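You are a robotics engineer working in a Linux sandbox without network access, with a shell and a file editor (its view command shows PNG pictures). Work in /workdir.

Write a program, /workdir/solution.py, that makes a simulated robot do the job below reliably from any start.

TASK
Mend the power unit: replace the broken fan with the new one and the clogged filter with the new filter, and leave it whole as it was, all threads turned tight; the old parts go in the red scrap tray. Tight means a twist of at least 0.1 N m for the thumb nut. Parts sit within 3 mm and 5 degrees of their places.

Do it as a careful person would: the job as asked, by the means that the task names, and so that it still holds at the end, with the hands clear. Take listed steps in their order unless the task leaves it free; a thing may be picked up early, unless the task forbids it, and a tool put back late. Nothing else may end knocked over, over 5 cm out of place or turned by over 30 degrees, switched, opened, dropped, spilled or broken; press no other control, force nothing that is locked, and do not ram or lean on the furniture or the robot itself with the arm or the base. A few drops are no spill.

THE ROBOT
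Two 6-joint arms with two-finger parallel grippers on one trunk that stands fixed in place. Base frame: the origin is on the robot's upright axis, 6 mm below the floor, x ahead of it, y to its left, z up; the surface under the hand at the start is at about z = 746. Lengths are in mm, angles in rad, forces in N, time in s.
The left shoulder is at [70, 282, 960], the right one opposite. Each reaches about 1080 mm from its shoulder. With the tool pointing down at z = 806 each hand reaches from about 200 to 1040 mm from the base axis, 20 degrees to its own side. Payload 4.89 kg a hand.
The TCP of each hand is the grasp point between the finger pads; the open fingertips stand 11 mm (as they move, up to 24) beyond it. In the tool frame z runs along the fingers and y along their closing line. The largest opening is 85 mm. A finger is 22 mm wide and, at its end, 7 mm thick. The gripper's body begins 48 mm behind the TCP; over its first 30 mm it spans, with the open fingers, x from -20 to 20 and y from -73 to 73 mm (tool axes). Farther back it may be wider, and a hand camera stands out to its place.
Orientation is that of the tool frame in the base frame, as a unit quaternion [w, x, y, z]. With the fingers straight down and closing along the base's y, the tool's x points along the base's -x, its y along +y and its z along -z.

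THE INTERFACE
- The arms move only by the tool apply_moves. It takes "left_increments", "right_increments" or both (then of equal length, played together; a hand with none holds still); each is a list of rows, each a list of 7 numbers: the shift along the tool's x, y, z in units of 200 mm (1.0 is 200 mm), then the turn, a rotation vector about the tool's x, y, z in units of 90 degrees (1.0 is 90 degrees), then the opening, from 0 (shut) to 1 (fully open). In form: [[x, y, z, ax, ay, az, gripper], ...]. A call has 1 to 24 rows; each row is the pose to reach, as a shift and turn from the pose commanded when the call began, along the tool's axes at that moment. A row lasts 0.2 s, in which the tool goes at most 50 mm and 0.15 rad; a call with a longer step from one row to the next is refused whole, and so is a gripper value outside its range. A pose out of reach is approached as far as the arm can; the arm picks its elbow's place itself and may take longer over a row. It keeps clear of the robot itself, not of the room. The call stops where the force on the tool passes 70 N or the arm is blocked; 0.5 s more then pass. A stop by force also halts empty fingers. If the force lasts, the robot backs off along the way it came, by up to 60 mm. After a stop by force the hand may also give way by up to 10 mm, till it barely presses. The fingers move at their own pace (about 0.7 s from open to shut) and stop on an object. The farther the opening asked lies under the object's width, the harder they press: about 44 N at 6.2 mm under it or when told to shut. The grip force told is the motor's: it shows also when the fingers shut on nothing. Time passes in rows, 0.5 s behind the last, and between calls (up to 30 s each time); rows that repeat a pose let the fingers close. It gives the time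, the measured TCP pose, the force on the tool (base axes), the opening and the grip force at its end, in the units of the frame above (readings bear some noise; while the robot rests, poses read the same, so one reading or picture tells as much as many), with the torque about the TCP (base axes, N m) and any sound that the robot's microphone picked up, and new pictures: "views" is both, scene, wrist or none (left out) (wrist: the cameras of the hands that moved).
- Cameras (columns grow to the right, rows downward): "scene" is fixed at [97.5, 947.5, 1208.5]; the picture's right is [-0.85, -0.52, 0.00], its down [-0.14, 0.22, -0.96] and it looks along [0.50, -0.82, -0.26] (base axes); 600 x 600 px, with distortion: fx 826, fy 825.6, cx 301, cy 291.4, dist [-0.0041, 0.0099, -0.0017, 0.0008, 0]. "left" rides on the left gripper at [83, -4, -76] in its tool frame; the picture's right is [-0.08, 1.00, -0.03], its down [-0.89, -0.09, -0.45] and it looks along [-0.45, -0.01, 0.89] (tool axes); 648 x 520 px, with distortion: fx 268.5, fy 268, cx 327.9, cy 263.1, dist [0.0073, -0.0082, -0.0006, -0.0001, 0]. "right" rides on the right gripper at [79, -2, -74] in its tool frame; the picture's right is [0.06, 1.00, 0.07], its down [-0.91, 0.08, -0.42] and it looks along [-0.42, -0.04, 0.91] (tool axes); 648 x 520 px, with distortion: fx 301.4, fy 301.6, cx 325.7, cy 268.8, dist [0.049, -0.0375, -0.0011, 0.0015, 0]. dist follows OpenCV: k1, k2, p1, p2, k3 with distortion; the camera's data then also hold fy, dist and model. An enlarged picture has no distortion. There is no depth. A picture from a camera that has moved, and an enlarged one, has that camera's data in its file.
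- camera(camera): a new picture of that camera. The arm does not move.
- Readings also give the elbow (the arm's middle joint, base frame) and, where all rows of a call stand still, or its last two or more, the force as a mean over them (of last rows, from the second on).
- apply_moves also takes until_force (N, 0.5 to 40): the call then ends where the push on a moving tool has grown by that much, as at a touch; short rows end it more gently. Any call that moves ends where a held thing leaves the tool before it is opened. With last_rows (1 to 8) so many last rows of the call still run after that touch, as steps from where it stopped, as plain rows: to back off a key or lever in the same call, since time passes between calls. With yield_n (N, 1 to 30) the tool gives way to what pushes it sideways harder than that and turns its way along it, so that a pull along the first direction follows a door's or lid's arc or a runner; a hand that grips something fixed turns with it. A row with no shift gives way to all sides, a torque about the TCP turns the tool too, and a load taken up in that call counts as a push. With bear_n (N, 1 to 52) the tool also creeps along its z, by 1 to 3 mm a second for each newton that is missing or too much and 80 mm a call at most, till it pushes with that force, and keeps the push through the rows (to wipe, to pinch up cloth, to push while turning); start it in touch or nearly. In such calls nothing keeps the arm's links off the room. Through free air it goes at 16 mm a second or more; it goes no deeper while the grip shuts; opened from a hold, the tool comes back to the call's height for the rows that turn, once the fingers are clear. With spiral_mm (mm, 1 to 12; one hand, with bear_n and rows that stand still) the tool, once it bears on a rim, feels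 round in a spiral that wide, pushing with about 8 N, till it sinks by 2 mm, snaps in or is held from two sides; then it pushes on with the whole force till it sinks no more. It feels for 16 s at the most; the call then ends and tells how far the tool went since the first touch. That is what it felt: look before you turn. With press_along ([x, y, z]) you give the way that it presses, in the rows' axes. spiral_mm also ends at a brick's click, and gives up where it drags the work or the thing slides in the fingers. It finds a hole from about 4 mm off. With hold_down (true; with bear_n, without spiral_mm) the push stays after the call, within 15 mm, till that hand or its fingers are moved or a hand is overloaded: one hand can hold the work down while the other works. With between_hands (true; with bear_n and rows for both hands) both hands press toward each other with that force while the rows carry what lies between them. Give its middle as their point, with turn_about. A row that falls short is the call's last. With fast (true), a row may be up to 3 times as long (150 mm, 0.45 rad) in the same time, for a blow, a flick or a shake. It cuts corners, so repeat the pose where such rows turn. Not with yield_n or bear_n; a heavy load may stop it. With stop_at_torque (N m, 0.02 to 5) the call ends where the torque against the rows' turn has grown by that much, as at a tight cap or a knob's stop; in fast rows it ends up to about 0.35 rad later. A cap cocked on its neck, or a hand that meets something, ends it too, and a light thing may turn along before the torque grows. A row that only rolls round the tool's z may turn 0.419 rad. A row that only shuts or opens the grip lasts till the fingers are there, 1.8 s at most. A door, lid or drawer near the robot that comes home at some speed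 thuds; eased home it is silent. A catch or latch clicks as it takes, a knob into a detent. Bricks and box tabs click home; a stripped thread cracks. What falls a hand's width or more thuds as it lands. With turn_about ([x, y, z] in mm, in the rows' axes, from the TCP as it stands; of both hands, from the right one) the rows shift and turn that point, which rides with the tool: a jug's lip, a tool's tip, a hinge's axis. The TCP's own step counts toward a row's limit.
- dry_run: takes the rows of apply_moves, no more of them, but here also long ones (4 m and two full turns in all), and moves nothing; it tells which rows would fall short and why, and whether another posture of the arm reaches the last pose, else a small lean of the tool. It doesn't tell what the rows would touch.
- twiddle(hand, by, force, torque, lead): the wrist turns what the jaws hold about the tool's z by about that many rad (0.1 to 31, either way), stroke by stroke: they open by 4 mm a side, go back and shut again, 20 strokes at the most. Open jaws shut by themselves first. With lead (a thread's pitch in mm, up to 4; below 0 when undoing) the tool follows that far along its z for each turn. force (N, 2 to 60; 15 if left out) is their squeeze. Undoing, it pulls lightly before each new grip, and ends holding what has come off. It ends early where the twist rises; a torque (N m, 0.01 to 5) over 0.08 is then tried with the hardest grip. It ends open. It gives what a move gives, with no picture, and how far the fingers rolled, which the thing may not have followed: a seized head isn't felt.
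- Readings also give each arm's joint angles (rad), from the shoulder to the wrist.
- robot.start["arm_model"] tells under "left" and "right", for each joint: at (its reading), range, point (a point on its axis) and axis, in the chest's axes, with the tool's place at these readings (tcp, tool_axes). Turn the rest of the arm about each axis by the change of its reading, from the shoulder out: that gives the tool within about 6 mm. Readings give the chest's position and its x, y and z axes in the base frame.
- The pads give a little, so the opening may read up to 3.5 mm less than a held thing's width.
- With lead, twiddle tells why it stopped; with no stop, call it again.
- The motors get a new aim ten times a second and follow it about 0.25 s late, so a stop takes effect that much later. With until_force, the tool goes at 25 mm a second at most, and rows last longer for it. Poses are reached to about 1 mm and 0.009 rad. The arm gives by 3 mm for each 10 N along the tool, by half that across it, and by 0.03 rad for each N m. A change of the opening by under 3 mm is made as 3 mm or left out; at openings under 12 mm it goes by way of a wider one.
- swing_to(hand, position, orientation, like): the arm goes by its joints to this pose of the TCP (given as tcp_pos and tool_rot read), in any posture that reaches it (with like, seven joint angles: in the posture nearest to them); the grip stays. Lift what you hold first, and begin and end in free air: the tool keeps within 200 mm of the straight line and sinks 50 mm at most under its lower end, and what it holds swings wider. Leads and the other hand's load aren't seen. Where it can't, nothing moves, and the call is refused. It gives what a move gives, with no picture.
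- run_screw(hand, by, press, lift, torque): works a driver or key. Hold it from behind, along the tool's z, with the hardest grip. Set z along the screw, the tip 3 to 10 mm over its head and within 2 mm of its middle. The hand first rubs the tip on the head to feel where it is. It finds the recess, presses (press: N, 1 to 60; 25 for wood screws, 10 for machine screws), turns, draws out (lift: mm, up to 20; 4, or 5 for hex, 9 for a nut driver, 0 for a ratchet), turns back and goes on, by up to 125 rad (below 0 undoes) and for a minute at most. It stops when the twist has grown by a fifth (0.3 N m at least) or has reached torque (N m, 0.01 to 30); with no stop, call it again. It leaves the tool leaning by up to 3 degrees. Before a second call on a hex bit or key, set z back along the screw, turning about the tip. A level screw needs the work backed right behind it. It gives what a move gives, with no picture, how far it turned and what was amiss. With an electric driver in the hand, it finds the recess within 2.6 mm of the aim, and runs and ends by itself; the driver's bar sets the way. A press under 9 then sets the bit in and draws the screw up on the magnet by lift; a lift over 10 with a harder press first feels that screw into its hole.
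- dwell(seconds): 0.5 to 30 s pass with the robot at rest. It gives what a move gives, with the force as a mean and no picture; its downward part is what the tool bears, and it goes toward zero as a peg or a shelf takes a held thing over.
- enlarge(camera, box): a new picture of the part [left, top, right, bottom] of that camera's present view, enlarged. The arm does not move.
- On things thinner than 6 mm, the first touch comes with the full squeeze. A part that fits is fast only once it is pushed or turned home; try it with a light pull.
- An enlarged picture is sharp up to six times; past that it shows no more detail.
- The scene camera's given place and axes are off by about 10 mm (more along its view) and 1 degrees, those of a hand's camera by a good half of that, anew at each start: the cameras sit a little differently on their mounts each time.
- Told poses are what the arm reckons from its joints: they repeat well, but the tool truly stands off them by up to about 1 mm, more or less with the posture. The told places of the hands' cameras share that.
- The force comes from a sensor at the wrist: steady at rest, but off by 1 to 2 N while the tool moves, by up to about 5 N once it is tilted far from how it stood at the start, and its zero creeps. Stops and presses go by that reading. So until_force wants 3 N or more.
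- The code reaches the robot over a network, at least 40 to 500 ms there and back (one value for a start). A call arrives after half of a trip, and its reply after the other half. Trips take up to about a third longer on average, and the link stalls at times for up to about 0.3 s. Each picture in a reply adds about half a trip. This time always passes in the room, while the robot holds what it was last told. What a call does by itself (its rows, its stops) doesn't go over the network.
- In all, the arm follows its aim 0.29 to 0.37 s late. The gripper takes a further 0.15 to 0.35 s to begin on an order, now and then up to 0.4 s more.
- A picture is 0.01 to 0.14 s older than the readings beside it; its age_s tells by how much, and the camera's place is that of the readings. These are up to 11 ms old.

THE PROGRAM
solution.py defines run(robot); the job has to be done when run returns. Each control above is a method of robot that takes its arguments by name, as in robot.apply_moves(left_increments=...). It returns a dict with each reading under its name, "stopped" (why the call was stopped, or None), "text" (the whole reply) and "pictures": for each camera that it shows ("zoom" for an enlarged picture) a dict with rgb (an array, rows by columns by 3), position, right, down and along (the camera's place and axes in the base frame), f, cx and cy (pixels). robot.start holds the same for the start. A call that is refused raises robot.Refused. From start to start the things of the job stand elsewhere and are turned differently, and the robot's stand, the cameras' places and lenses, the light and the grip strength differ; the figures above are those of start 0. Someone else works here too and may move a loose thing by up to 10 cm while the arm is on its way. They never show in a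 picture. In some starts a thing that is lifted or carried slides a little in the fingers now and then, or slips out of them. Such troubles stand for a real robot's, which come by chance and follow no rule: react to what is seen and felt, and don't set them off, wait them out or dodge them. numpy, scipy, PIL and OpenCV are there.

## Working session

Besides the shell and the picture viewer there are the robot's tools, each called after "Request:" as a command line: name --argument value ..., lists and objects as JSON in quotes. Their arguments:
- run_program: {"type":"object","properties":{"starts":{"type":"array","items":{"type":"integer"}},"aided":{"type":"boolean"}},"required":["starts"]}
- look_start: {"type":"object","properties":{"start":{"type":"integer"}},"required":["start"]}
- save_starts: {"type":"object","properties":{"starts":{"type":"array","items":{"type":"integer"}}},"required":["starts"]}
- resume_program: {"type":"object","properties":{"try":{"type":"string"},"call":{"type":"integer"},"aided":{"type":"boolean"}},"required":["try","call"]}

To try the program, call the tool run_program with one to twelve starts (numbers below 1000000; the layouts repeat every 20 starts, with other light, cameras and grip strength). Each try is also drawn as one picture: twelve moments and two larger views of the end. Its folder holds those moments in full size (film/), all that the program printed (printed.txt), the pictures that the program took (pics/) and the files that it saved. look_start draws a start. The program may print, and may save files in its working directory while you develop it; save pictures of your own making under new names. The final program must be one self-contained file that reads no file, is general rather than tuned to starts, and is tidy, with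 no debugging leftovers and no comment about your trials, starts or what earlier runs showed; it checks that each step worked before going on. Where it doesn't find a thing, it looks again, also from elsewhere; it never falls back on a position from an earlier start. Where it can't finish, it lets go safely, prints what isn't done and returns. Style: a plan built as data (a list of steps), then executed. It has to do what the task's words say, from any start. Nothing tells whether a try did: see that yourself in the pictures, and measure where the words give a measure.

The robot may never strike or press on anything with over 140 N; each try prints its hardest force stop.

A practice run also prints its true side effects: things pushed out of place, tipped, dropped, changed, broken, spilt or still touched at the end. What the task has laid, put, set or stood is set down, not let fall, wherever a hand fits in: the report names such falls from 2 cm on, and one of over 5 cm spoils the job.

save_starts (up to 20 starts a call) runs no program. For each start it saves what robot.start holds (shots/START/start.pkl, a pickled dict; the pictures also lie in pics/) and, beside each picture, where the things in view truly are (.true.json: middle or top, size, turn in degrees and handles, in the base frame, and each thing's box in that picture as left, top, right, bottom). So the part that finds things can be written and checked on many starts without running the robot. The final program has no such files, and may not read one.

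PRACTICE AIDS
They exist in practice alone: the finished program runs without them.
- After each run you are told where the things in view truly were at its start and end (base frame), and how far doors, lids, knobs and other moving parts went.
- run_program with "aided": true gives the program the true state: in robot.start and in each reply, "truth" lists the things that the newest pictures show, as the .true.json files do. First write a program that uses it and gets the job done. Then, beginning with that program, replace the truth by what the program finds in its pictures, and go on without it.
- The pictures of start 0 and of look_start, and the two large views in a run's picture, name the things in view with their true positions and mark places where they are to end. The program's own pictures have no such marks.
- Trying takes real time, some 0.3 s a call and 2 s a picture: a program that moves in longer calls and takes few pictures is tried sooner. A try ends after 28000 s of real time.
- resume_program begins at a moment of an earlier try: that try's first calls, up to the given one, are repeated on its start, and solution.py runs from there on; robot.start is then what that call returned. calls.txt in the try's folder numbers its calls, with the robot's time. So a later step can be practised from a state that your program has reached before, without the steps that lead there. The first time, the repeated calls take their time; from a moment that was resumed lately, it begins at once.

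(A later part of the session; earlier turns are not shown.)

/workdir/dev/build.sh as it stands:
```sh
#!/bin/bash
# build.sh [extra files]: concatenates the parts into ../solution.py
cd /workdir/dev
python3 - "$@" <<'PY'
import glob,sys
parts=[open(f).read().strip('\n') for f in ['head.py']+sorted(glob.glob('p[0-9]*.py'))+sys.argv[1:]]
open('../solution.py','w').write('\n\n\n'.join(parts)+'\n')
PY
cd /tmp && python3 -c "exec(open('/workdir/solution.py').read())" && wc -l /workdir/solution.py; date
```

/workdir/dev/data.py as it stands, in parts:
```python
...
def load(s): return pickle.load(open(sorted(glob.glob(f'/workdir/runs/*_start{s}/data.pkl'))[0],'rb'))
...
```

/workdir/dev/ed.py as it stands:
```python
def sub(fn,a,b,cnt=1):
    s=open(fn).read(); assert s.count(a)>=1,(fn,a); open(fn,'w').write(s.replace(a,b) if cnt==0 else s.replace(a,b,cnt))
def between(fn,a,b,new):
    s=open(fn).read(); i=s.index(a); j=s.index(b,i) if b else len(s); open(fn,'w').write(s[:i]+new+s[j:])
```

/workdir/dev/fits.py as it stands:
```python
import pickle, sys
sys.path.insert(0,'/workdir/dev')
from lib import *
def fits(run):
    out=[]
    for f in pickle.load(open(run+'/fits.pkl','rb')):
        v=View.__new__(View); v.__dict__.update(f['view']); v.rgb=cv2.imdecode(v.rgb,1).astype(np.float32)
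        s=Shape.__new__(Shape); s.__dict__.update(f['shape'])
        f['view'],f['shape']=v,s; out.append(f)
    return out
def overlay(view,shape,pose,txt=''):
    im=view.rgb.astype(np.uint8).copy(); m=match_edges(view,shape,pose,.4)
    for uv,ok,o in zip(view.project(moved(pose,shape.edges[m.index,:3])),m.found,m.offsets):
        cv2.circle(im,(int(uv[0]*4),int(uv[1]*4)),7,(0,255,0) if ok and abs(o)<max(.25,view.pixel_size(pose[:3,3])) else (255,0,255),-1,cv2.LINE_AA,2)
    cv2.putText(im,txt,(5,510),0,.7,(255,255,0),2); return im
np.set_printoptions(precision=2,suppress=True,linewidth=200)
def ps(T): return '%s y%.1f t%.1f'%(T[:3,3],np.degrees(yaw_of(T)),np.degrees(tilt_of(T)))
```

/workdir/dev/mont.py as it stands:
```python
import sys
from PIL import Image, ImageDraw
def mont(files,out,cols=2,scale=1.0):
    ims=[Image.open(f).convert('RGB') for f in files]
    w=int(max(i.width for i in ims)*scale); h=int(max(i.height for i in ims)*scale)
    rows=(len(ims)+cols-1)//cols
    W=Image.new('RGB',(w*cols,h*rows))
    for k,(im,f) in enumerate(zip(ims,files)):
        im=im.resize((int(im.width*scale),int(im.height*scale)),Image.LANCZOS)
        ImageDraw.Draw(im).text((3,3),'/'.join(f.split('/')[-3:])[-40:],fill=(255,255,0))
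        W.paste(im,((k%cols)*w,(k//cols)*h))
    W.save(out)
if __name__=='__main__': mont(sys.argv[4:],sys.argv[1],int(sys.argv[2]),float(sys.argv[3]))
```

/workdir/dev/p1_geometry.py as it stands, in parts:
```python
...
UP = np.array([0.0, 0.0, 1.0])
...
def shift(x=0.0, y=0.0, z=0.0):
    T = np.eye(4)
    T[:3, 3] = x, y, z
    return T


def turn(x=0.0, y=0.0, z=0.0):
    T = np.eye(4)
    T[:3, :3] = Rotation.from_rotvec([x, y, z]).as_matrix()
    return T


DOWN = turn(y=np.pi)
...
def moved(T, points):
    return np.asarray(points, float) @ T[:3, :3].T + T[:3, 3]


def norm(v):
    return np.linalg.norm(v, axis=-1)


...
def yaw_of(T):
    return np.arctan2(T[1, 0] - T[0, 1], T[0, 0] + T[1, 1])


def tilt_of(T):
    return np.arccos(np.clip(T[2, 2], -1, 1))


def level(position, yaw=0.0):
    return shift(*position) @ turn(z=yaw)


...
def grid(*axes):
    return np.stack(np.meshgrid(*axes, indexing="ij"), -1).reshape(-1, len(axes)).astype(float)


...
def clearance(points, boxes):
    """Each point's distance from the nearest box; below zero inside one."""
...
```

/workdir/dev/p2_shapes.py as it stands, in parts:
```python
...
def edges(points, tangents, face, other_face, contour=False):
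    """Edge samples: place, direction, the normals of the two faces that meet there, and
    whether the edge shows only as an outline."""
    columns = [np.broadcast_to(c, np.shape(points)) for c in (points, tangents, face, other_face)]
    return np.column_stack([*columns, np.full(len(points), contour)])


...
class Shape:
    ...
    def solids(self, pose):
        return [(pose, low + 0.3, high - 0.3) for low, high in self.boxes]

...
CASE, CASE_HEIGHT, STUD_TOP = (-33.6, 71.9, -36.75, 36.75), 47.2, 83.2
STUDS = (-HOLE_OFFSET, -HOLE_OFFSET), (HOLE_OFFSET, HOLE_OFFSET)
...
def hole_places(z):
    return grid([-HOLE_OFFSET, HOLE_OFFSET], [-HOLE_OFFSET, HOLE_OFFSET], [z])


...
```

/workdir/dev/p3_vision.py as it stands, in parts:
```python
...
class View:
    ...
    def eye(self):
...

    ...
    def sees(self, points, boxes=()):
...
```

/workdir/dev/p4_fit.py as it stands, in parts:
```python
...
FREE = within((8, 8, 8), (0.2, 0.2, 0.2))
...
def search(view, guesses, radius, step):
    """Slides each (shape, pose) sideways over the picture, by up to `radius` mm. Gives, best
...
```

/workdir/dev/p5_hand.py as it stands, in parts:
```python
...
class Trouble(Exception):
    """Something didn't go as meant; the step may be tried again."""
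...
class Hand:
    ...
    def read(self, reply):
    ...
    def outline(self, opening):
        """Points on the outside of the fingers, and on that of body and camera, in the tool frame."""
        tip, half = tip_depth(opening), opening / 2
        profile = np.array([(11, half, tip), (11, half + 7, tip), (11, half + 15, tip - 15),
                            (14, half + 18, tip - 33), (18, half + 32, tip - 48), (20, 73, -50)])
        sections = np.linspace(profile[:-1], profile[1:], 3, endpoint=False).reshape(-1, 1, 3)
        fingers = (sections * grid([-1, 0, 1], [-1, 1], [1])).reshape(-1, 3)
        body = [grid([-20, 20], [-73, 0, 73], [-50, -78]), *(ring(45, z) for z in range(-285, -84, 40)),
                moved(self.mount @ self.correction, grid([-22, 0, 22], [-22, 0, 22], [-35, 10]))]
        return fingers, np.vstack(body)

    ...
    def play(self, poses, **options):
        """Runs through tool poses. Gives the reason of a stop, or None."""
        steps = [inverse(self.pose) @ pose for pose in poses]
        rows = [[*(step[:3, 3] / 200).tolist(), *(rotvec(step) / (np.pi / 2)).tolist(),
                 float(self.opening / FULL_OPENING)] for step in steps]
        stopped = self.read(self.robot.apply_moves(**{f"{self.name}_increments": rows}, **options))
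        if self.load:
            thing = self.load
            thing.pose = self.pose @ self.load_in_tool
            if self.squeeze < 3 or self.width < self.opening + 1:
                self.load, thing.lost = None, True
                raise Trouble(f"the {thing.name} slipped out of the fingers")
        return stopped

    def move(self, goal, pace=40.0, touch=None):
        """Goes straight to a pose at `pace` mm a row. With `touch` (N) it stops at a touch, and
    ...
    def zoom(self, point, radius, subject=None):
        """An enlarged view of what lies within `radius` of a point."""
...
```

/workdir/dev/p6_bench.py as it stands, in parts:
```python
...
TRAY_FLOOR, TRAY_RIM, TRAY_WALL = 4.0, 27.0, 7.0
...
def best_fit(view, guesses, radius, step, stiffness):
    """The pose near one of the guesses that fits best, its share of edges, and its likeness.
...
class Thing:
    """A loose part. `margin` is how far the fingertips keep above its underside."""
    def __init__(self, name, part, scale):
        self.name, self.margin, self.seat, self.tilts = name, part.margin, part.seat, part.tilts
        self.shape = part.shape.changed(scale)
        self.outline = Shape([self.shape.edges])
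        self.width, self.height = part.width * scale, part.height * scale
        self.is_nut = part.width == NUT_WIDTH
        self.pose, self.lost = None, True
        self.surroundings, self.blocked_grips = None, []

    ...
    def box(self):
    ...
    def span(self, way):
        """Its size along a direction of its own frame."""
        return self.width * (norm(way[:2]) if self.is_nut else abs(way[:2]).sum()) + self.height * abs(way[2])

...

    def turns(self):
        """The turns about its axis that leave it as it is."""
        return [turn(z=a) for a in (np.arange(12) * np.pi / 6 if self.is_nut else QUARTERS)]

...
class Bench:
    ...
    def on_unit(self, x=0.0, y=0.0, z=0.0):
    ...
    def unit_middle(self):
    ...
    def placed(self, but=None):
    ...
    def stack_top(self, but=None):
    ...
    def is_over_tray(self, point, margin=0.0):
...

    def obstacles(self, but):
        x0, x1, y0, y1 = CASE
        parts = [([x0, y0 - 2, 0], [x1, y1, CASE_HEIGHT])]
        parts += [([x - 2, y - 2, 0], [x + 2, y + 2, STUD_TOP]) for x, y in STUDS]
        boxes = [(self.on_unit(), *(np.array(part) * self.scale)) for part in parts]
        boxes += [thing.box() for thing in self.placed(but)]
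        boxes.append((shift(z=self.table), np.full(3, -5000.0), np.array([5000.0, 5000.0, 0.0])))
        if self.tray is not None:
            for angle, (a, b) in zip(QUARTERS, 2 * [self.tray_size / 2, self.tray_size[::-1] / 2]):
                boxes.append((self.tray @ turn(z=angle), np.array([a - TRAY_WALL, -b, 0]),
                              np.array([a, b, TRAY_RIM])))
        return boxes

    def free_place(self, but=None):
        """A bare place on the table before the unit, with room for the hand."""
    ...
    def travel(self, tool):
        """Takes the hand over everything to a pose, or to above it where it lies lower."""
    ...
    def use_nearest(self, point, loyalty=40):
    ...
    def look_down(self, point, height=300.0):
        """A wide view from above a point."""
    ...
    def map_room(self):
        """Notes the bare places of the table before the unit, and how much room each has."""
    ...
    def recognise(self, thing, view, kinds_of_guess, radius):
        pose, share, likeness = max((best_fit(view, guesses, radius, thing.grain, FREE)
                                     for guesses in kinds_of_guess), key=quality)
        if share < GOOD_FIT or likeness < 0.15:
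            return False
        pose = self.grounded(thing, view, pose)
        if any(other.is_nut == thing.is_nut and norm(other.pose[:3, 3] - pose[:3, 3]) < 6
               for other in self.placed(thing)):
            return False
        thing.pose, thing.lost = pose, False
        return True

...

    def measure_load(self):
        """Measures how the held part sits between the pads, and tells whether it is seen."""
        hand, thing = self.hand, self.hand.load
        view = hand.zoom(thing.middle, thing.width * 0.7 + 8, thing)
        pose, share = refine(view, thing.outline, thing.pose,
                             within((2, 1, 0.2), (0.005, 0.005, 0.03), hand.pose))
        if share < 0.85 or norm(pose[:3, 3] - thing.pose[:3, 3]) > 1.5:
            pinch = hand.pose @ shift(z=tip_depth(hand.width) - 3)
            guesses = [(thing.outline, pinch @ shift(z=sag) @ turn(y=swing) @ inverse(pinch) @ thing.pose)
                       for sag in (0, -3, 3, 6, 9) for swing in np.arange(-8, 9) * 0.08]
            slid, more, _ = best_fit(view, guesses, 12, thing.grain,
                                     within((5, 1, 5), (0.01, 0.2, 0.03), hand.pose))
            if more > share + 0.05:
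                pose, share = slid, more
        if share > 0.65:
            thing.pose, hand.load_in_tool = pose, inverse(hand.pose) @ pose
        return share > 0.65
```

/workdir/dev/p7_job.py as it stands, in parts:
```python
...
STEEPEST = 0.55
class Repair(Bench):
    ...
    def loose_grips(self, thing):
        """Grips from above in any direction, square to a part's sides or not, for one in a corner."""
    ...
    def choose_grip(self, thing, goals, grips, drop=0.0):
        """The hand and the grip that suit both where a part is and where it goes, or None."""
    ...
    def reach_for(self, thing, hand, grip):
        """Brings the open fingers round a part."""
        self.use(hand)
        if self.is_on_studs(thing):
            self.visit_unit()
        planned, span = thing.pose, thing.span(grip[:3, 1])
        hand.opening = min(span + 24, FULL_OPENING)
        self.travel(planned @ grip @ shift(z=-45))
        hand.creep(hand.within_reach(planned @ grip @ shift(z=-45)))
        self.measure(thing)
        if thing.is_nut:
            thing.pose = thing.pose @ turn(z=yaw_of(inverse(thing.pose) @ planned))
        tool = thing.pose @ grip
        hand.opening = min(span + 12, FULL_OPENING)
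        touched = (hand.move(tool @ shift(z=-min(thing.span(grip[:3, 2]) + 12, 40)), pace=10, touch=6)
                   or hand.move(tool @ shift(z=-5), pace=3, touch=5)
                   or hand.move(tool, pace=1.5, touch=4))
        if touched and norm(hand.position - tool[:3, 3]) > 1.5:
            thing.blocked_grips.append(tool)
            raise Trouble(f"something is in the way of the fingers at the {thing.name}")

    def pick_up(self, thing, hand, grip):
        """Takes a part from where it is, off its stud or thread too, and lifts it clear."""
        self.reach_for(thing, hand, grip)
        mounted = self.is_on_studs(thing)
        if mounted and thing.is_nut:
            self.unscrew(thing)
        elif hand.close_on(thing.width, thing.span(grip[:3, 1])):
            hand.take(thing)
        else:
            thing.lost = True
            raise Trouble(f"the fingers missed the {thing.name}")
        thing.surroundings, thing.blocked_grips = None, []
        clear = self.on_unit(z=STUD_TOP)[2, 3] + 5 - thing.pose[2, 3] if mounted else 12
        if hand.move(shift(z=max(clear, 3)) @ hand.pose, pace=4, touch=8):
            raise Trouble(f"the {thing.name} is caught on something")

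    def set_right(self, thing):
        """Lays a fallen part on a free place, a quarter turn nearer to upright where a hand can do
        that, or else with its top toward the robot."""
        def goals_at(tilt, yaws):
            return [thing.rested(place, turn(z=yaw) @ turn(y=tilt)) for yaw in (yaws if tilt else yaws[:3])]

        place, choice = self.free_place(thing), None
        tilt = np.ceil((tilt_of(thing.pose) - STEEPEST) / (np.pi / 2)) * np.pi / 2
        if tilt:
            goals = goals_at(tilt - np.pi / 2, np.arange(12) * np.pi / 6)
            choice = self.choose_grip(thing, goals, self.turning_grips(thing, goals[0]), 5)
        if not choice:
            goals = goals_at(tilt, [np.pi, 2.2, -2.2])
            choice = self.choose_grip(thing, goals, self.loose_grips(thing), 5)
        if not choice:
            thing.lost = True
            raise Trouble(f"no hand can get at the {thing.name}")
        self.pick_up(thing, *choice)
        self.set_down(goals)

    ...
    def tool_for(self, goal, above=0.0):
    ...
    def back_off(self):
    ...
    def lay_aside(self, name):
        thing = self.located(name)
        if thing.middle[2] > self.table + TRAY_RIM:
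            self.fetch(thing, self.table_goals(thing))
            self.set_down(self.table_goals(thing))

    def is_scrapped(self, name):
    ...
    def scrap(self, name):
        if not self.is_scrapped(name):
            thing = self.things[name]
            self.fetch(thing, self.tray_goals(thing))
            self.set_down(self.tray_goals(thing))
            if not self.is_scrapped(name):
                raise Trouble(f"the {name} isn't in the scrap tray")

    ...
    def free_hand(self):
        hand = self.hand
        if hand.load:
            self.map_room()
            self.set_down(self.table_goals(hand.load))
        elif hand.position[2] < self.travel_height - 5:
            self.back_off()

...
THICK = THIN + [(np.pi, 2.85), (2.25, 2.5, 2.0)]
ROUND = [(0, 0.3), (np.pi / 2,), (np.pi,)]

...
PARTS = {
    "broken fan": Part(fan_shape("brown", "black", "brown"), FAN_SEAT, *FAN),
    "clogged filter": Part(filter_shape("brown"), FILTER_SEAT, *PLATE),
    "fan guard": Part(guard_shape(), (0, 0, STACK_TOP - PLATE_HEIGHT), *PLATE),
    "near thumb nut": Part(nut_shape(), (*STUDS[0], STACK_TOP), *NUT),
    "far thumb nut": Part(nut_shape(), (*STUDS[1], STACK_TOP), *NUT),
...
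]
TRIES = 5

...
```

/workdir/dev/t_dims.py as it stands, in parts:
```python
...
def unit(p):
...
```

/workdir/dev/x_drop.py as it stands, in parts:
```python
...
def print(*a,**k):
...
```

```bash
cd /workdir/runs/016_start212 && sed -n '186,338p' log.txt | grep -v -E 'move<rise|move<travel|TRAY|find_unit|visit_unit|let_go|back_off' | cut -c1-190 | sed 's/_dplay<//'
```

```text
#168 t650 l move<reach_for [574.5  51.1 846.4] y-11.6 t0.3 F [-0.8 -0.2 -0.6] w 63.2 0.0 
#169 t652 l move<reach_for [574.5  50.9 842.8] y-11.6 t0.3 F [-0.3  0.  -0.5] w 63.2 0.0 
#170 t654 l set_opening<close_on [574.5  50.9 842.8] y-11.6 t0.3 F [-0.6  0.1 -0.5] w 51.1 23.0 
#171 t657 l move<pick_up [574.9  50.8 873.1] y-11.6 t0.2 F [-0.6  0.  -1.4] w 51.1 22.7 
!!! put the clogged filter in the scrap tray: the clogged filter slipped out of the fingers
=== STEP put the clogged filter in the scrap tray
   FIT #186 recognise<find<located [597.9  55.2 757.3] y-95.9 t25.9 share 0.42 like 0.24
   FIT #186 recognise<find<located [572.9  57.6 756.2] y-95.7 t39.2 share 0.43 like 0.22
   FIT #186 recognise<find<located [590.5  78.  767. ] y-103.2 t89.8 share 0.46 like 0.42
   NOT SEEN clogged filter [([561.0, 39.0, 824.0], -101.0, 0)]
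   FIT #187 recognise<find<located [561.4  39.4 820. ] y78.7 t0.4 share 1.00 like 0.48
   SEEN clogged filter [561.5  39.4 823.6] [561.5  39.4 819.5] y78.7 t0.0 [([561.0, 39.0, 824.0], -101.0, 0)]
#189 t685 l move<creep [561.5  40.  887.3] y78.8 t0.3 F [-0.3 -0.3 -0.6] w 75.2 0.0 
   FIT #190 recognise<measure<reach_for [561.5  39.5 819.6] y78.6 t0.3 share 0.96 like 0.48
   SEEN clogged filter [561.5  39.5 823.6] [561.5  39.5 819.5] y78.7 t0.0 [([561.0, 39.0, 824.0], -101.0, 0)]
#191 t688 l move<reach_for [561.   39.4 862.6] y78.8 t0.3 F [-0.6  0.   0.2] w 63.2 0.6 
#192 t689 l move<reach_for [562.2  39.4 861.3] y78.9 t0.3 F [ 1.2 -0.1 -0.8] w 63.6 1.6 stopped in row 2 (left hand): TOUCH
!!! put the clogged filter in the scrap tray: something is in the way of the fingers at the clogged filter
=== STEP put the clogged filter in the scrap tray
#207 t714 l move<creep [561.1  40.1 887.5] y78.7 t0.2 F [-0.6 -0.1 -0.9] w 75.2 0.1 
   FIT #208 recognise<measure<reach_for [561.5  39.7 819.6] y78.6 t0.3 share 0.98 like 0.48
   SEEN clogged filter [561.5  39.8 823.6] [561.5  39.8 819.5] y78.7 t0.0 [([561.0, 39.0, 824.0], -101.0, 0)]
#209 t717 l move<reach_for [561.4  39.2 862.6] y78.7 t0.2 F [-0.2 -0.3 -0.5] w 63.2 0.1 
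#210 t719 l move<reach_for [562.1  40.1 847.7] y78.7 t0.4 F [ 2.8 -1.1  0.5] w 63.6 1.7 
#211 t720 l move<reach_for [562.   39.4 844.7] y78.7 t0.2 F [ 3.4 -1.1 -2.4] w 63.6 1.7 stopped in row 4 (left hand): TOUCH
!!! put the clogged filter in the scrap tray: something is in the way of the fingers at the clogged filter
=== STEP put the clogged filter in the scrap tray
#227 t748 l move<creep [561.6  39.6 887.3] y78.8 t0.1 F [-0.3 -0.1 -0.9] w 75.2 0.1 
   FIT #228 recognise<measure<reach_for [561.2  39.5 819.5] y78.6 t0.3 share 0.96 like 0.47
   SEEN clogged filter [561.2  39.5 823.6] [561.2  39.5 819.5] y78.7 t0.0 [([561.0, 39.0, 824.0], -101.0, 0)]
#229 t750 l move<reach_for [560.7  38.8 862.7] y78.8 t0.1 F [ 0.8 -0.1  0.5] w 63.6 0.8 
#230 t752 l move<reach_for [562.2  39.7 846.8] y78.8 t0.1 F [ 0.9 -0.2 -0.1] w 63.6 1.2 
#231 t754 l move<reach_for [562.1  39.9 843.3] y78.8 t0.3 F [ 2.4 -0.5  0.6] w 63.6 2.1 
#232 t761 l set_opening<close_on [564.4  39.6 844.8] y79.0 t1.0 F [ 9.5 -1.9  2.4] w 54.8 32.6 
!!! put the clogged filter in the scrap tray: the fingers missed the clogged filter
=== STEP put the clogged filter in the scrap tray
   FIT #249 recognise<find<located [584.   47.8 734.9] y77.7 t5.7 share 0.43 like 0.23
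   FIT #249 recognise<find<located [590.1  68.5 763.8] y79.1 t66.1 share 0.44 like 0.27
   FIT #249 recognise<find<located [595.9  78.9 770.1] y-100.8 t92.0 share 0.50 like 0.27
   NOT SEEN clogged filter [([563.0, 39.0, 824.0], -102.0, 0)]
   FIT #250 recognise<find<located [563.5  39.1 820. ] y78.3 t0.4 share 0.97 like 0.48
   SEEN clogged filter [563.6  39.1 823.6] [563.6  39.1 819.5] y78.3 t0.0 [([563.0, 39.0, 824.0], -102.0, 0)]
#252 t796 l move<creep [563.3  38.9 886.8] y78.3 t0.2 F [ 0.1  0.1 -1. ] w 75.2 0.0 
   FIT #253 recognise<measure<reach_for [563.5  39.2 819.6] y78.2 t0.3 share 0.97 like 0.46
   SEEN clogged filter [563.4  39.2 823.6] [563.4  39.2 819.5] y78.3 t0.0 [([563.0, 39.0, 824.0], -102.0, 0)]
#254 t798 l move<reach_for [563.3  38.6 862.3] y78.4 t0.2 F [ 0.   0.  -0.8] w 63.2 0.1 
#255 t800 l move<reach_for [563.9  39.6 847.4] y78.4 t0.2 F [-0.2 -0.1 -0.9] w 63.2 0.0 
#256 t802 l move<reach_for [562.7  39.  842.2] y78.4 t0.2 F [ 0.1 -0.1 -1. ] w 63.2 0.0 
#257 t808 l set_opening<close_on [565.8  38.4 843.9] y78.4 t0.8 F [ 8.1 -3.   1.6] w 54.8 35.5 
!!! put the clogged filter in the scrap tray: the fingers missed the clogged filter
=== STEP put the clogged filter in the scrap tray
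   FIT #274 recognise<find<located [577.6  62.6 756. ] y-7.6 t22.6 share 0.42 like 0.21
   FIT #274 recognise<find<located [588.2  70.6 764.3] y67.2 t68.1 share 0.38 like 0.34
   FIT #274 recognise<find<located [594.5  72.  763.5] y75.4 t88.5 share 0.52 like 0.26
   NOT SEEN clogged filter [([564.0, 38.0, 824.0], -102.0, 0)]
   FIT #275 recognise<find<located [564.8  38.6 820.1] y77.9 t0.3 share 0.99 like 0.46
   SEEN clogged filter [564.9  38.6 823.6] [564.9  38.6 819.5] y77.8 t0.0 [([564.0, 38.0, 824.0], -102.0, 0)]
#277 t843 l move<creep [564.4  38.7 886.6] y-12.0 t0.4 F [-0.3 -0.6 -0.8] w 75.2 0.0 
   FIT #278 recognise<measure<reach_for [564.7  38.5 819.9] y77.8 t0.0 share 0.99 like 0.51
   SEEN clogged filter [564.9  38.4 823.6] [564.9  38.4 819.5] y77.8 t0.0 [([564.0, 38.0, 824.0], -102.0, 0)]
#279 t845 l move<reach_for [564.8  38.6 862.7] y-12.0 t0.4 F [ 0.  -0.5 -1.2] w 63.2 0.2 
#280 t847 l move<reach_for [564.9  38.7 847. ] y-12.0 t0.4 F [-0.1  0.  -1.4] w 63.2 0.1 
#281 t849 l move<reach_for [564.9  37.9 842.7] y-12.0 t0.4 F [-0.1  0.  -1.3] w 63.2 0.1 
#282 t851 l set_opening<close_on [564.9  37.9 842.8] y-12.0 t0.4 F [-0.2 -0.1 -1.4] w 51.1 22.8 
#283 t853 l move<pick_up [564.8  37.8 854.4] y-12.0 t0.4 F [ 0.  -0.6 -1.7] w 51.1 23.0 
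#286 t860 l move<creep [672.8 164.7 855.5] y-78.8 t0.5 F [ 0.2 -0.2 -1.3] w 44.4 0.0 stopped in row 5 (left hand): the held thing left the tool; the commanded pose is now the measured
!!! put the clogged filter in the scrap tray: the clogged filter slipped out of the fingers
=== STEP put the clogged filter in the scrap tray
   FIT #302 recognise<find<located [561.7  34.9 749.1] y167.2 t9.3 share 0.51 like 0.27
   FIT #302 recognise<find<located [577.5  59.2 760.6] y-101.7 t64.4 share 0.94 like 0.36
   SEEN clogged filter [576.8  55.6 762.4] [577.5  59.2 760.6] y-101.7 t64.4 [([668.0, 165.0, 747.0], 163.0, 0)]
!!! put the clogged filter in the scrap tray: no hand can get at the clogged filter
!!! Not done: put the clogged filter in the scrap tray; put the broken fan in the scrap tray; fit the new fan; fit the new filter; fit the fan guard; screw on the far thumb nut; screw on the
```

```bash
cd /workdir/runs/ && python3 ../dev/mont.py /tmp/m.png 3 0.7 016_start217/fit_0089.jpg 016_start217/fit_0092.jpg 016_start217/fit_0083.jpg 016_start212/fit_0190.jpg 016_start212/fit_0187.jpg 016_start212/fit_0302.jpg
```

```text
(no output)
```

View /tmp/m.png

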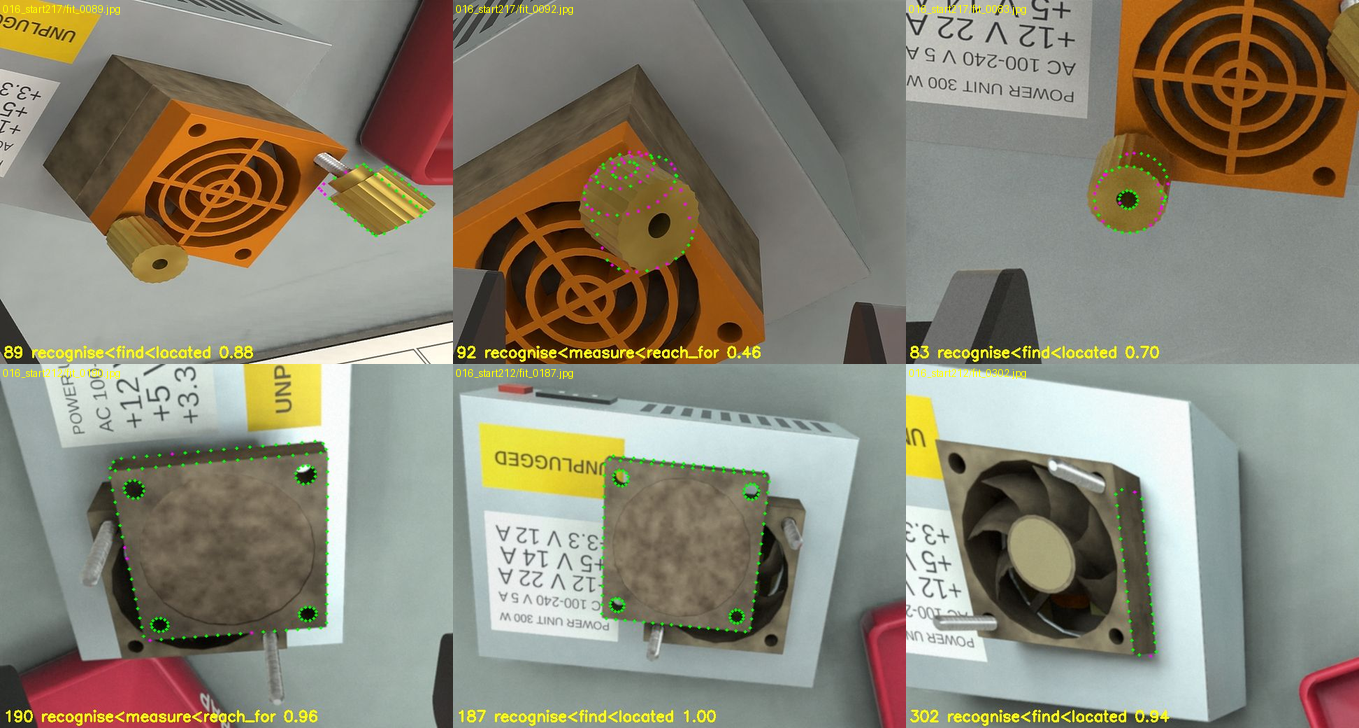

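```bash
cd /workdir; cd runs; ls 016_start212 | grep -v fit_; cat 016_start212/printed.txt | head -20; grep -c DROP 016_start212/log.txt; grep -n DROP 016_start212/log.txt; grep -l 'clogged filter slipped' */log.txt; grep -n 'left the tool' */log.txt | cut -c1-170
```

```text
calls.txt
film
film.png
fits.pkl
log.txt
pics
printed.txt
solution.py
put the clogged filter in the scrap tray: something is in the way of the fingers at the clogged filter
put the clogged filter in the scrap tray: something is in the way of the fingers at the clogged filter
put the clogged filter in the scrap tray: the fingers missed the clogged filter
put the clogged filter in the scrap tray: the fingers missed the clogged filter
put the clogged filter in the scrap tray: no hand can get at the clogged filter
Not done: put the clogged filter in the scrap tray; put the broken fan in the scrap tray; fit the new fan; fit
2
102:   DROP far thumb nut [451.2 101.3 796.9] y-0.0 t1.0
132:   DROP fan guard [574.9  51.8 872.6] y-11.5 t0.2
014_start210/log.txt
016_start205/log.txt
016_start212/log.txt
016_start213/log.txt
016_start218/log.txt
010_start127/log.txt:295:#262 t951 l move<rise<travel [449.2 223.7 885.5] y-1.8 t0.3 F [-0.8  0.  -0.9] w 8.1 0.0 stopped in row 6 (left hand): the held thing left the to
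012_start135/log.txt:253:#257 t747 l move<set_down<stand_up [428.1   9.8 771.3] y-0.2 t44.8 F [ 2.2 -0.9  0.3] w 40.3 0.2 stops so far: 1 | stopped in row 5 (left hand): 
012_start141/log.txt:129:#131 t436 r move<creep<set_down [466.3  -4.2 817.5] y0.1 t0.4 F [ 0.3 -0.4 -0.8] w 8.8 0.1 stopped in row 7 (right hand): the held thing left the
012_start141/log.txt:247:#248 t800 r move<rise<travel [ 574.5 -181.2  855.9] y73.6 t0.2 F [-1.8 -0.2 -1.1] w 40.0 0.1 stopped in row 5 (right hand): the held thing left t
014_start200/log.txt:81:#77 t266 l move<travel<set_down [752.   21.1 893.6] y61.3 t0.3 F [ 0.   0.1 -0.3] w 8.0 0.1 heard: thud | stopped in row 10 (left hand): the held 
014_start200/log.txt:112:#104 t402 l move<creep<set_down [688.7   1.6 874.9] y-0.2 t0.0 F [-0.4 -0.1 -0.1] w 6.8 0.1 heard: thud | stopped in row 3 (left hand): the held 
014_start209/log.txt:252:#226 t725 r move<travel<put_on_studs [702.9  51.  887.5] y-4.5 t0.3 F [-0.7 -0.6 -0.5] w 40.9 0.0 heard: thud | stopped in row 6 (right hand): th
014_start210/log.txt:161:#148 t646 l move<creep<set_down [858.7 216.3 806.1] y82.7 t0.2 F [ 0.7  0.7 -0.2] w 38.2 0.0 stopped in row 2 (left hand): the held thing left th
014_start211/log.txt:72:#69 t315 l move<creep<set_down [410.9 189.5 831.3] y0.3 t0.3 F [-0.1 -0.3  0.2] w 6.6 0.1 stopped in row 7 (left hand): the held thing left the to
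016_start207/log.txt:225:#206 t637 l _dplay<move<rise [451.3 112.3 886.5] y-16.6 t0.3 F [ 0.   0.4 -0.1] w 41.6 0.0 stopped in row 6 (left hand): the held thing left the 
016_start212/log.txt:190:#172 t658 l _dplay<move<rise [575.3  50.9 896.2] y-11.6 t0.3 F [-0.9  0.  -1.3] w 44.4 0.0 stopped in row 2 (left hand): the held thing left the 
016_start212/log.txt:318:#286 t860 l _dplay<move<creep [672.8 164.7 855.5] y-78.8 t0.5 F [ 0.2 -0.2 -1.3] w 44.4 0.0 stopped in row 5 (left hand): the held thing left the
016_start213/log.txt:423:#371 t1018 r _dplay<move<rise [497.4  35.7 895.8] y1.0 t0.1 F [-0.9 -0.3 -1. ] w 9.7 0.0 heard: thud | stopped in row 6 (right hand): the held th
016_start213/log.txt:469:#413 t1094 l _dplay<move<travel [488.7  24.6 895.6] y-17.5 t12.3 F [-0.3  0.   0.3] w 9.7 0.1 heard: thud | stopped in row 5 (left hand): the hel
016_start213/log.txt:644:#571 t1537 l _dplay<move<travel [595.1  52.6 895.5] y7.1 t0.4 F [-1.1  0.6  1.7] w 9.7 0.1 heard: thud | stopped in row 4 (left hand): the held t
```

```bash
cd /workdir/runs; sed -n '216,258p' 016_start213/log.txt | grep -E 'SEEN|DROP|TRAY|close_on' | cut -c1-190; echo; grep -A45 'DROP clogged' 016_start205/log.txt | grep -E ' SEEN|DROP|TRAY|close_on|STEP' | cut -c1-190; cd ../dev; python3 t_ins.py 016 | tail -30
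```

```text
   DROP clogged filter [648.1 124.4 895. ] y-19.6 t0.1
   TRAY [641.5 249.8 739.4] y116.6 t0.0 [155.6 130.1]
   TRAY [641.5 249.5 739.4] y116.6 t0.0 [155.6 130.8]
   SEEN clogged filter [559.9 165.3 743.4] [559.9 165.3 739.4] y74.0 t0.0 [([561.0, 166.0, 744.0], -106.0, 180)]
   SEEN clogged filter [560.2 165.9 743.5] [560.2 165.9 739.4] y74.0 t0.0 [([561.0, 166.0, 744.0], -106.0, 180)]
#212 t717 l _dplay<set_opening<close_on [560.  165.9 762.4] y74.0 t0.4 F [0.4 0.4 0.8] w 50.4 24.5 
   SEEN clogged filter [656.4 219.9 747.5] [656.4 219.9 743.4] y-63.3 t0.0 [([656.0, 220.0, 748.0], 117.0, 180)]
   TRAY [641.2 249.6 739.4] y116.6 t0.0 [155.6 130.1]

   DROP clogged filter [749.8 236.2 751.8] y67.3 t0.6
   TRAY [737.  205.9 734.8] y67.3 t0.0 [153.4 130.5]
=== STEP put the clogged filter in the scrap tray
   TRAY [737.1 206.  734.8] y67.2 t0.0 [153.1 130.5]
   SEEN clogged filter [750.1 236.4 742.9] [750.1 236.4 738.8] y-112.7 t0.0 [([750.0, 236.0, 743.0], -23.0, 0)]
=== STEP put the broken fan in the scrap tray
   TRAY [736.9 206.2 734.8] y67.2 t0.0 [153.1 130.5]
   SEEN broken fan [707.1  53.5 805. ] [707.1  53.5 794.8] y-86.8 t0.0 [([707.0, 53.0, 805.0], -87.0, 0)]
#238 t756 l _dplay<set_opening<close_on [707.3  52.9 820.1] y3.1 t0.2 F [-0.4 -0.2  0.6] w 50.8 24.6 
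   SEEN broken fan [724.2 175.8 748.9] [724.2 175.8 738.8] y157.1 t0.0 [([724.0, 176.0, 749.0], 157.0, 0)]
    r the new filter yaw  -24 [-0.3  -0.33  6.08] r 0.45 MISS [-0.1  0. ]
    r  the fan guard yaw  -24 [0.64 0.06 5.39] r 0.65 MISS [-0.1 -0.1]
    r  far thumb nut yaw    5 [ 0.23 -0.17  6.2 ] r 0.28 MISS [-0.7 -0.1]
    l near thumb nut yaw    6 [ 0.17 -0.04  5.68] r 0.18 MISS [-0.1  0.2]
205 noise [np.float64(0.19), np.float64(0.19)]
    r it the new fan yaw    3 [ 0.58 -0.02  6.07] r 0.58 MISS [ 0.2 -0.2]
    r the new filter yaw    3 [-0.06 -0.43  5.76] r 0.44 MISS [ 0.2 -0.1]
    r  the fan guard yaw    4 [-0.1  -0.3   6.43] r 0.31 MISS [ 0.3 -0.8]
    r  far thumb nut yaw    4 [-0.47 -0.27  6.62] r 0.54 MISS [ 0.2 -0.1]
    r near thumb nut yaw    3 [0.18 0.5  6.62] r 0.53 MISS [ 0.  -0.2]
206 noise [np.float64(0.2), np.float64(0.18)]
    l it the new fan yaw   -8 [-0.03  0.44  6.61] r 0.44 MISS [-0.2 -0.1]
    l the new filter yaw   -8 [-0.26 -0.5   5.98] r 0.56 MISS [ 0.2 -0.4]
    l  the fan guard yaw   -8 [-0.69  0.12  6.07] r 0.71 MISS [0.5 0.2]
    l  far thumb nut yaw   -8 [-0.23  0.04  5.73] r 0.23 MISS [-0.1  0.1]
    l near thumb nut yaw   -8 [ 0.2  -0.04  5.34] r 0.21 MISS [0.3 0.5]
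207 noise [np.float64(0.19), np.float64(0.16)]
    l it the new fan yaw   28 [-0.31 -0.25  6.14] r 0.40 MISS [0.1 0.8]
    l the new filter yaw   28 [0.3  0.08 6.29] r 0.31 MISS [0.4 0.1]
    l  the fan guard yaw   28 [0.07 0.55 6.84] r 0.55 MISS [ 0.7 -0.1]
    l  far thumb nut yaw   -2 [-0.22 -0.49  6.71] r 0.54 MISS [-0.4 -0.4]
    l near thumb nut yaw   -2 [0.19 0.23 5.64] r 0.30 MISS [0.6 0.1]
212 noise [np.float64(0.19), np.float64(0.2)]
213 noise [np.float64(0.2), np.float64(0.21)]
    r it the new fan yaw   10 [ 0.86 -0.27  6.21] r 0.90 MISS [-1.1 -0.4]
    r the new filter yaw   10 [ 0.36 -0.31  6.33] r 0.48 MISS [-0.6 -0.6]
    r  the fan guard yaw   10 [-0.17  0.7   6.11] r 0.72 MISS [-0.8 -0.6]
    l  far thumb nut yaw   10 [ 0.48 -0.51  6.62] r 0.70 MISS [-0.1  0.9]
217 noise [np.float64(0.2), np.float64(0.2)]
218 noise [np.float64(0.15), np.float64(0.17)]
```

```bash
cd /workdir/dev; cat > t_sum.py <<'E'
# per run: insertion attempts per step, troubles, end
import sys,glob,re
for d in sorted(glob.glob('/workdir/runs/%s_start*'%sys.argv[1]),key=lambda d:int(d.split('start')[-1])):
    L=open(d+'/log.txt').read().split('\n'); att=[];tr=[];t=0;n=0
    for l in L:
        if l.startswith('=== STEP fit') or l.startswith('=== STEP screw'): att.append(0)
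        if 'FIT' in l and 'track_unit<put_on_studs' in l: att[-1]+=1
        if l.startswith('!!!'): tr.append(l[4:].split(': ',1)[-1][:60])
        if l.startswith('   DROP'): tr.append('HOOK')
        m=re.match(r'#(\d+) t(\d+)',l)
        if m: n,t=m.groups()
    s=' | '.join(tr).replace('slipped out of the fingers','SLIP').replace('HOOK | the ','HOOK ').replace('thumb ','')
    print(d.split('start')[-1],'calls',n,'t',t,'tries',[a for a in att if a],s)
E
python3 t_sum.py 016
```

```text
200 calls 436 t 1290 tries [1, 1, 1, 1, 1] HOOK near nut SLIP | HOOK far nut SLIP | HOOK new fan SLIP | HOOK near nut SLIP | HOOK near nut SLIP | The power unit is mended.
205 calls 368 t 1344 tries [1, 1, 1, 1, 1] HOOK near nut SLIP | HOOK far nut SLIP | HOOK fan guard SLIP | HOOK fan guard SLIP | HOOK clogged filter SLIP | The power unit is mended.
206 calls 393 t 1358 tries [1, 1, 1, 1, 1] HOOK near nut SLIP | HOOK near nut SLIP | HOOK far nut SLIP | HOOK fan guard SLIP | HOOK far nut SLIP | The power unit is mended.
207 calls 344 t 1169 tries [1, 1, 1, 1, 1] HOOK near nut SLIP | HOOK far nut SLIP | HOOK fan guard SLIP | HOOK broken fan SLIP | the new fan SLIP | HOOK new filter SLIP | The power unit is mended.
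212 calls 303 t 890 tries [] HOOK far nut SLIP | HOOK fan guard SLIP | the clogged filter SLIP | something is in the way of the fingers at the clogged filter | something is in the way of the fingers at the clogged filter | the fingers missed the clogged filter | the fingers missed the clogged filter | the clogged filter SLIP | no hand can get at the clogged filter | put the clogged filter in the scrap tray; put the broken fan
213 calls 757 t 1836 tries [1, 1, 1, 1] HOOK near nut SLIP | HOOK far nut SLIP | HOOK far nut SLIP | HOOK clogged filter SLIP | HOOK new fan SLIP | the far nut SLIP | the far nut SLIP | the near nut SLIP | the near nut isn't where it was | the near nut isn't where it was | the near nut isn't where it was | the near nut isn't where it was | the near nut isn't where it was | the near nut isn't where it was | screw on the near nut; have the power unit where it st
217 calls 218 t 660 tries [] HOOK near nut SLIP | the near nut isn't where it was | the near nut isn't where it was | the near nut isn't where it was | the near nut isn't where it was | the near nut isn't where it was | the near nut isn't where it was | take off the near nut; take off the far nut; tak
218 calls 198 t 638 tries [] HOOK far nut SLIP | HOOK clogged filter SLIP | the clogged filter is caught on something | HOOK clogged filter SLIP | the power unit isn't where it was | the power unit isn't where it was | the power unit isn't where it was | the power unit isn't where it was | put the clogged filter in the scrap tray; put the broken fan
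```

```bash
cd /workdir/dev && cat > /tmp/e.py <<'E'
import sys; sys.path.insert(0,'/workdir/dev')
from ed import *
# ---- hand
f='p5_hand.py'
sub(f,'''        """Points on the outside of the fingers, and on that of body and camera, in the tool frame."""''',
'''        """Points on the fingers and their way in, and on body and camera, in the tool frame."""''')
sub(f,'''        fingers = (sections * grid([-1, 0, 1], [-1, 1], [1])).reshape(-1, 3)
''','''        ends = half + np.linspace(-5, 7, 5)
        fingers = [(sections * grid([-1, 0, 1], [-1, 1], [1])).reshape(-1, 3),
                   grid(np.linspace(-11, 11, 7), [*-ends, *ends], [tip])]
''')
sub(f,"return fingers, np.vstack(body)","return np.vstack(fingers), np.vstack(body)")
sub(f,"self.load, thing.lost = None, True","self.load, thing.lost, thing.fell = None, True, True")
# ---- bench
f='p6_bench.py'
sub(f,'''        self.pose, self.lost = None, True
''','''        self.pose, self.lost, self.fell = None, True, False
        self.hull = self.shape.edges[:, :3] if self.is_nut else grid(*zip(*self.box()[1:]))
''')
between(f,"        return self.width * (norm(way[:2])","    def turns(self)",'''        return np.ptp(self.hull @ way)

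    def lowest(self, pose):
        return moved(pose, self.hull)[:, 2].min()

''')
between(f,"    def obstacles(self, but):","        if self.tray is not None:\n            for angle",'''    def solids(self, but):
        """The boxes of the table, of the unit's case and of the parts whose places are known."""
        x0, x1, y0, y1 = CASE
        return [(shift(z=self.table), np.full(3, -5000.0), np.array([5000.0, 5000.0, 0.0])),
                (self.on_unit(), *(np.array([[x0, y0 - 2, 0], [x1, y1, CASE_HEIGHT]]) * self.scale)),
                *(thing.box() for thing in self.placed(but))]

    def obstacles(self, but):
        stud = np.array([[-2, -2, 0], [2, 2, STUD_TOP]]) * self.scale
        boxes = self.solids(but) + [(self.on_unit(*place), *stud) for place in STUDS]
''')
between(f,"        if any(other.is_nut == thing.is_nut","    def measure_load",'''        room = clearance(moved(pose, [[0, 0, thing.height / 2]]), self.solids(thing))[0]
        if room < 0.2 * thing.height:
            return False
        thing.pose, thing.lost = pose, False
        return True

    def is_there(self, thing):
        """Measures a part's pose from where the hand is, if it is seen about where it should be."""
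        view = self.hand.zoom(thing.middle, thing.width * 0.7 + 12)
        yaws = [0] if thing.is_nut else np.radians(np.arange(-12, 13, 4))
        thing.lost = True
        return self.recognise(thing, view, [[(thing.outline, thing.pose @ turn(z=a)) for a in yaws]], 12)

    def measure(self, thing):
        if not self.is_there(thing):
            raise Trouble(f"the {thing.name} isn't where it was")

    def masked(self, view, thing):
        """A view in which a part isn't sought inside or behind what is known to be there."""
        view.blinds += [(T, low + 2, high - 2) for T, low, high in self.solids(thing)[1:]]
        return view

    def hints(self, thing, view):
        """The few places in a wide view, each at its support's height, that look most like a part."""
        table = np.array([view.eye[0] + 60, view.eye[1], self.table])
        areas = [(table, 170 if thing.is_nut else 280), (self.unit_middle(), 70)]
        areas += [(self.on_unit(z=z)[:3, 3], 42) for z in (self.stack_top(thing), STUD_TOP)]
        tilts, found, places = [kind[0] for kind in thing.tilts], [], []
        for spot, radius in areas:
            for merit, _, pose in search(view, thing.guesses(spot, tilts), radius, 1.5 * thing.grain):
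                found.append((-merit, *moved(pose, [0, 0, thing.height / 2])[:2], spot[2]))
        found = np.array(sorted(found))
        spots = found[(found[:, 0] < -0.08) & (found[:, 1] < self.unit_middle()[0] + 220), 1:]
        for spot in spots[view.sees(spots + thing.height * UP / 2)]:
            if all(norm(spot - old) > 20 for old in places):
                places.append(spot)
        return places[:5]

    def find(self, thing):
        """Looks for a part, first about where it was last, then all round the unit. What is taken
        for it has to be seen again from right above."""
        middle = self.unit_middle()[:2]
        places = [middle + way for way in ((-50, -170), (40, -60), (30, -280), (-170, -80),
                                           (30, 110), (-150, 130), (-170, -300), (-40, 300),
                                           (170, 0), (150, 200), (150, -200))]
        if thing.pose is not None:
            places.insert(0, thing.middle[:2])
        for place in places:
            self.use_nearest(place)
            wide = self.masked(self.look_down(place, 190 if thing.is_nut else 260), thing)
            vantage = self.hand.pose
            for spot in self.hints(thing, wide):
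                close = self.hand.zoom(spot + thing.height * UP / 2, thing.width * 0.7 + 22)
                guesses = [thing.guesses(spot, kind) for kind in thing.tilts]
                if self.recognise(thing, self.masked(close, thing), guesses, 20):
                    self.travel(shift(*(thing.middle + [60, 0, 60])) @ DOWN)
                    if self.is_there(thing):
                        thing.surroundings = close
                        return
                    self.travel(vantage)
        raise Trouble(f"the {thing.name} isn't seen")

''')
# ---- job
f='p7_job.py'
between(f,"        clear = self.on_unit(z=STUD_TOP)[2, 3] + 5","    def set_right",'''        self.lift_clear()

    def unwedged(self, plate):
        """A plate's pose, levelled upward if it hangs aslant with a hole on a stud."""
        holes = hole_places(2.0) * self.scale
        places = moved(plate.pose, holes)
        gaps = np.min([norm((places - self.on_unit(*stud)[:3, 3])[:, :2]) for stud in STUDS], 0)
        if gaps.min() > 4 or not 0.03 < tilt_of(plate.pose) < STEEPEST:
            return plate.pose
        hole = gaps.argmin()
        return level([*places[hole, :2], places[:, 2].max()], yaw_of(plate.pose)) @ shift(*-holes[hole])

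    def lift_clear(self):
        """Lifts the held part off the studs, or off what it lies on. One that is caught is let go."""
        hand, thing = self.hand, self.hand.load
        pose, lift = thing.pose if thing.is_nut else self.unwedged(thing), 12
        if thing.middle[2] > self.unit_middle()[2]:
            lift = max(self.on_unit(z=STUD_TOP)[2, 3] + 5 - thing.lowest(pose), 3)
        for above in [lift] if pose is thing.pose else [0, lift]:
            if hand.move(self.tool_for(pose, above), pace=4, touch=8):
                thing.lost = True
                self.back_off()
                raise Trouble(f"the {thing.name} is caught on something")

''')
sub(f,'''        place, choice = self.free_place(thing), None
''','''        if thing.is_nut:
            thing.pose = thing.pose @ turn(z=np.arctan2(thing.pose[2, 1], thing.pose[2, 0]))
        place, choice = self.free_place(thing), None
''')
sub(f,'''        if not choice:
            goals = goals_at(tilt, [np.pi, 2.2, -2.2])
            choice = self.choose_grip(thing, goals, self.loose_grips(thing), 5)
''','''        for yaws in ([np.pi], [2.2, -2.2]):
            if not choice:
                goals = goals_at(tilt, yaws)
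                choice = self.choose_grip(thing, goals, self.loose_grips(thing), 5)
''')
sub(f,'''        try:
            self.measure(thing)
        except Trouble:
            self.find(thing)
''','''        if not self.is_there(thing):
            self.find(thing)
''')
sub(f,"if thing.middle[2] > self.table + TRAY_RIM:","if thing.middle[2] > self.table + TRAY_RIM or self.is_over_tray(thing.middle):")
sub(f,'''        if not self.is_scrapped(name):
            thing = self.things[name]
            self.fetch''','''        """Lays an old part in the tray; one that has only fallen into it is laid at its place, too."""
        thing = self.things[name]
        if not self.is_scrapped(name) or thing.fell:
            thing.fell = False
            self.fetch''')
sub(f,'''        if hand.load:
            self.map_room()''','''        if hand.load:
            self.lift_clear()
            self.map_room()''')
sub(f,"ROUND = [(0, 0.3), (np.pi / 2,), (np.pi,)]","ROUND = [(0, 0.3), (0.82, 0.6), (np.pi / 2,), (np.pi,)]")
sub(f,"TRIES = 5","TRIES = 8")
E
python3 /tmp/e.py && ./build.sh && cat lib.py && cat > /tmp/t.py <<'E'
import sys; sys.path.insert(0,'/workdir/dev')
from fits import *
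for run,ns,scale in (('016_start213',(585,591,594,609,613,629,630),1.256),('016_start217',(89,92,83),1.22)):
    F={f['n']:f for f in fits('/workdir/runs/'+run)}
    t=Thing('n',PARTS['near thumb nut'],scale)
    for n in ns:
        f=F[n]; mid=moved(f['pose'],[0,0,t.height/2]); spot=np.array([*mid[:2],739.4 if run[-1]=='3' and n!=630 else mid[2]-8])
        print(n,[('%.2f/%.2f t%.0f'%(s,l,np.degrees(tilt_of(p)))) for p,s,l in [best_fit(f['view'],t.guesses(spot,k),20,t.grain,FREE) for k in t.tilts]])
E
grep CAL ../runs/016_start21[37]/log.txt; python3 /tmp/t.py
```

```text
1629 /workdir/solution.py
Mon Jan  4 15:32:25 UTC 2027
import glob,os
_d=os.path.dirname(os.path.abspath(__file__))
for _f in [_d+'/head.py']+sorted(glob.glob(_d+'/p[0-9]*.py')):
    exec(compile(open(_f).read(),_f,'exec'),globals())
../runs/016_start213/log.txt:   CAL [8.2 5.7 7.9] [-0.6 -0.5 -0.2] [642.3  60.3 739.4] y-79.9 t0.0 k 1.2630 err 0.172
../runs/016_start213/log.txt:   CAL [-0.9  2.  -2. ] [-0.3 -0.1  0.4] [642.3  60.4 739.3] y-79.9 t0.0 k 1.2584 err 0.158
../runs/016_start217/log.txt:   CAL [-9.1  5.1 -5.5] [0.1 0.2 0. ] [728.  -33.6 745.9] y-99.2 t0.0 k 1.2128 err 0.128
../runs/016_start217/log.txt:   CAL [ 2.2  1.6 -2.4] [ 0.8 -0.1 -0.3] [727.2 -33.3 744.1] y-99.2 t0.0 k 1.2133 err 0.126
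585 ['0.53/0.46 t12', '1.00/0.66 t47', '0.58/0.35 t85', '0.30/0.29 t179']
591 ['0.66/0.32 t23', '0.97/0.49 t47', '0.79/0.37 t91', '0.52/0.26 t174']
594 ['0.70/0.27 t23', '1.00/0.51 t47', '0.93/0.49 t91', '0.61/0.23 t178']
609 ['0.66/0.31 t19', '1.00/0.51 t47', '0.95/0.47 t90', '0.66/0.25 t175']
613 ['0.70/0.22 t16', '0.99/0.54 t47', '0.68/0.36 t92', '0.57/0.19 t178']
629 ['0.55/0.37 t22', '0.99/0.56 t48', '0.59/0.36 t102', '0.49/0.27 t171']
630 ['0.51/0.18 t19', '0.55/0.29 t51', '0.67/0.25 t94', '0.35/0.17 t176']
89 ['0.58/0.20 t21', '1.00/0.41 t39', '0.84/0.43 t97', '0.51/0.19 t179']
92 ['0.75/0.36 t32', '1.00/0.56 t38', '0.68/0.45 t92', '0.53/0.27 t173']
83 ['0.62/0.47 t15', '0.58/0.59 t30', '0.69/0.31 t94', '0.60/0.25 t173']
```

```bash
cd /workdir && python3 - <<'E'
import json,glob
for n in list(range(20)):
    fs=glob.glob(f'shots/{n}/pics/*scene*.true.json')
    if not fs: continue
    d=json.load(open(fs[0])); d=d if isinstance(d,list) else d.get('things',d)
    if n==0: print([ (x['name'],x.get('size')) for x in d])
    u=[x for x in d if 'unit' in x['name']][0]
    for x in d:
        if 'leaf' in x['name']: print(n,'unit',u.get('centre'),u.get('yaw'),{k:v for k,v in x.items() if k not in ('box','name')})
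E
```

```text
[('new fan', [47.0, 47.0, 19.0]), ('new filter', [47.0, 47.0, 7.0]), ('fan guard', [47.0, 47.0, 7.0]), ('thumb nut', [15.0, 15.0, 14.0]), ('thumb nut', [15.0, 15.0, 14.0]), ('broken fan', [47.0, 47.0, 19.0]), ('clogged filter', [47.0, 47.0, 7.0]), ('red scrap tray', [145.0, 122.0]), ('red scrap tray', [158.0, 135.0, 28.0]), ('blue data lead', None), ('vented power unit', [123.0, 88.0, 97.0]), ('filter rest', [36.0, 36.0, 11.0])]
1 unit [602.0, -6.0, 780.0] -85.0 {'centre': [834.0, 70.0, 856.0], 'size': [395.0, 181.0, 250.0], 'yaw': -105.0, 'tilt': 0, 'foot_top_z': [731.0, 981.0]}Traceback (most recent call last):
  File "<stdin>", line 7, in <module>
IndexError: list index out of range
```

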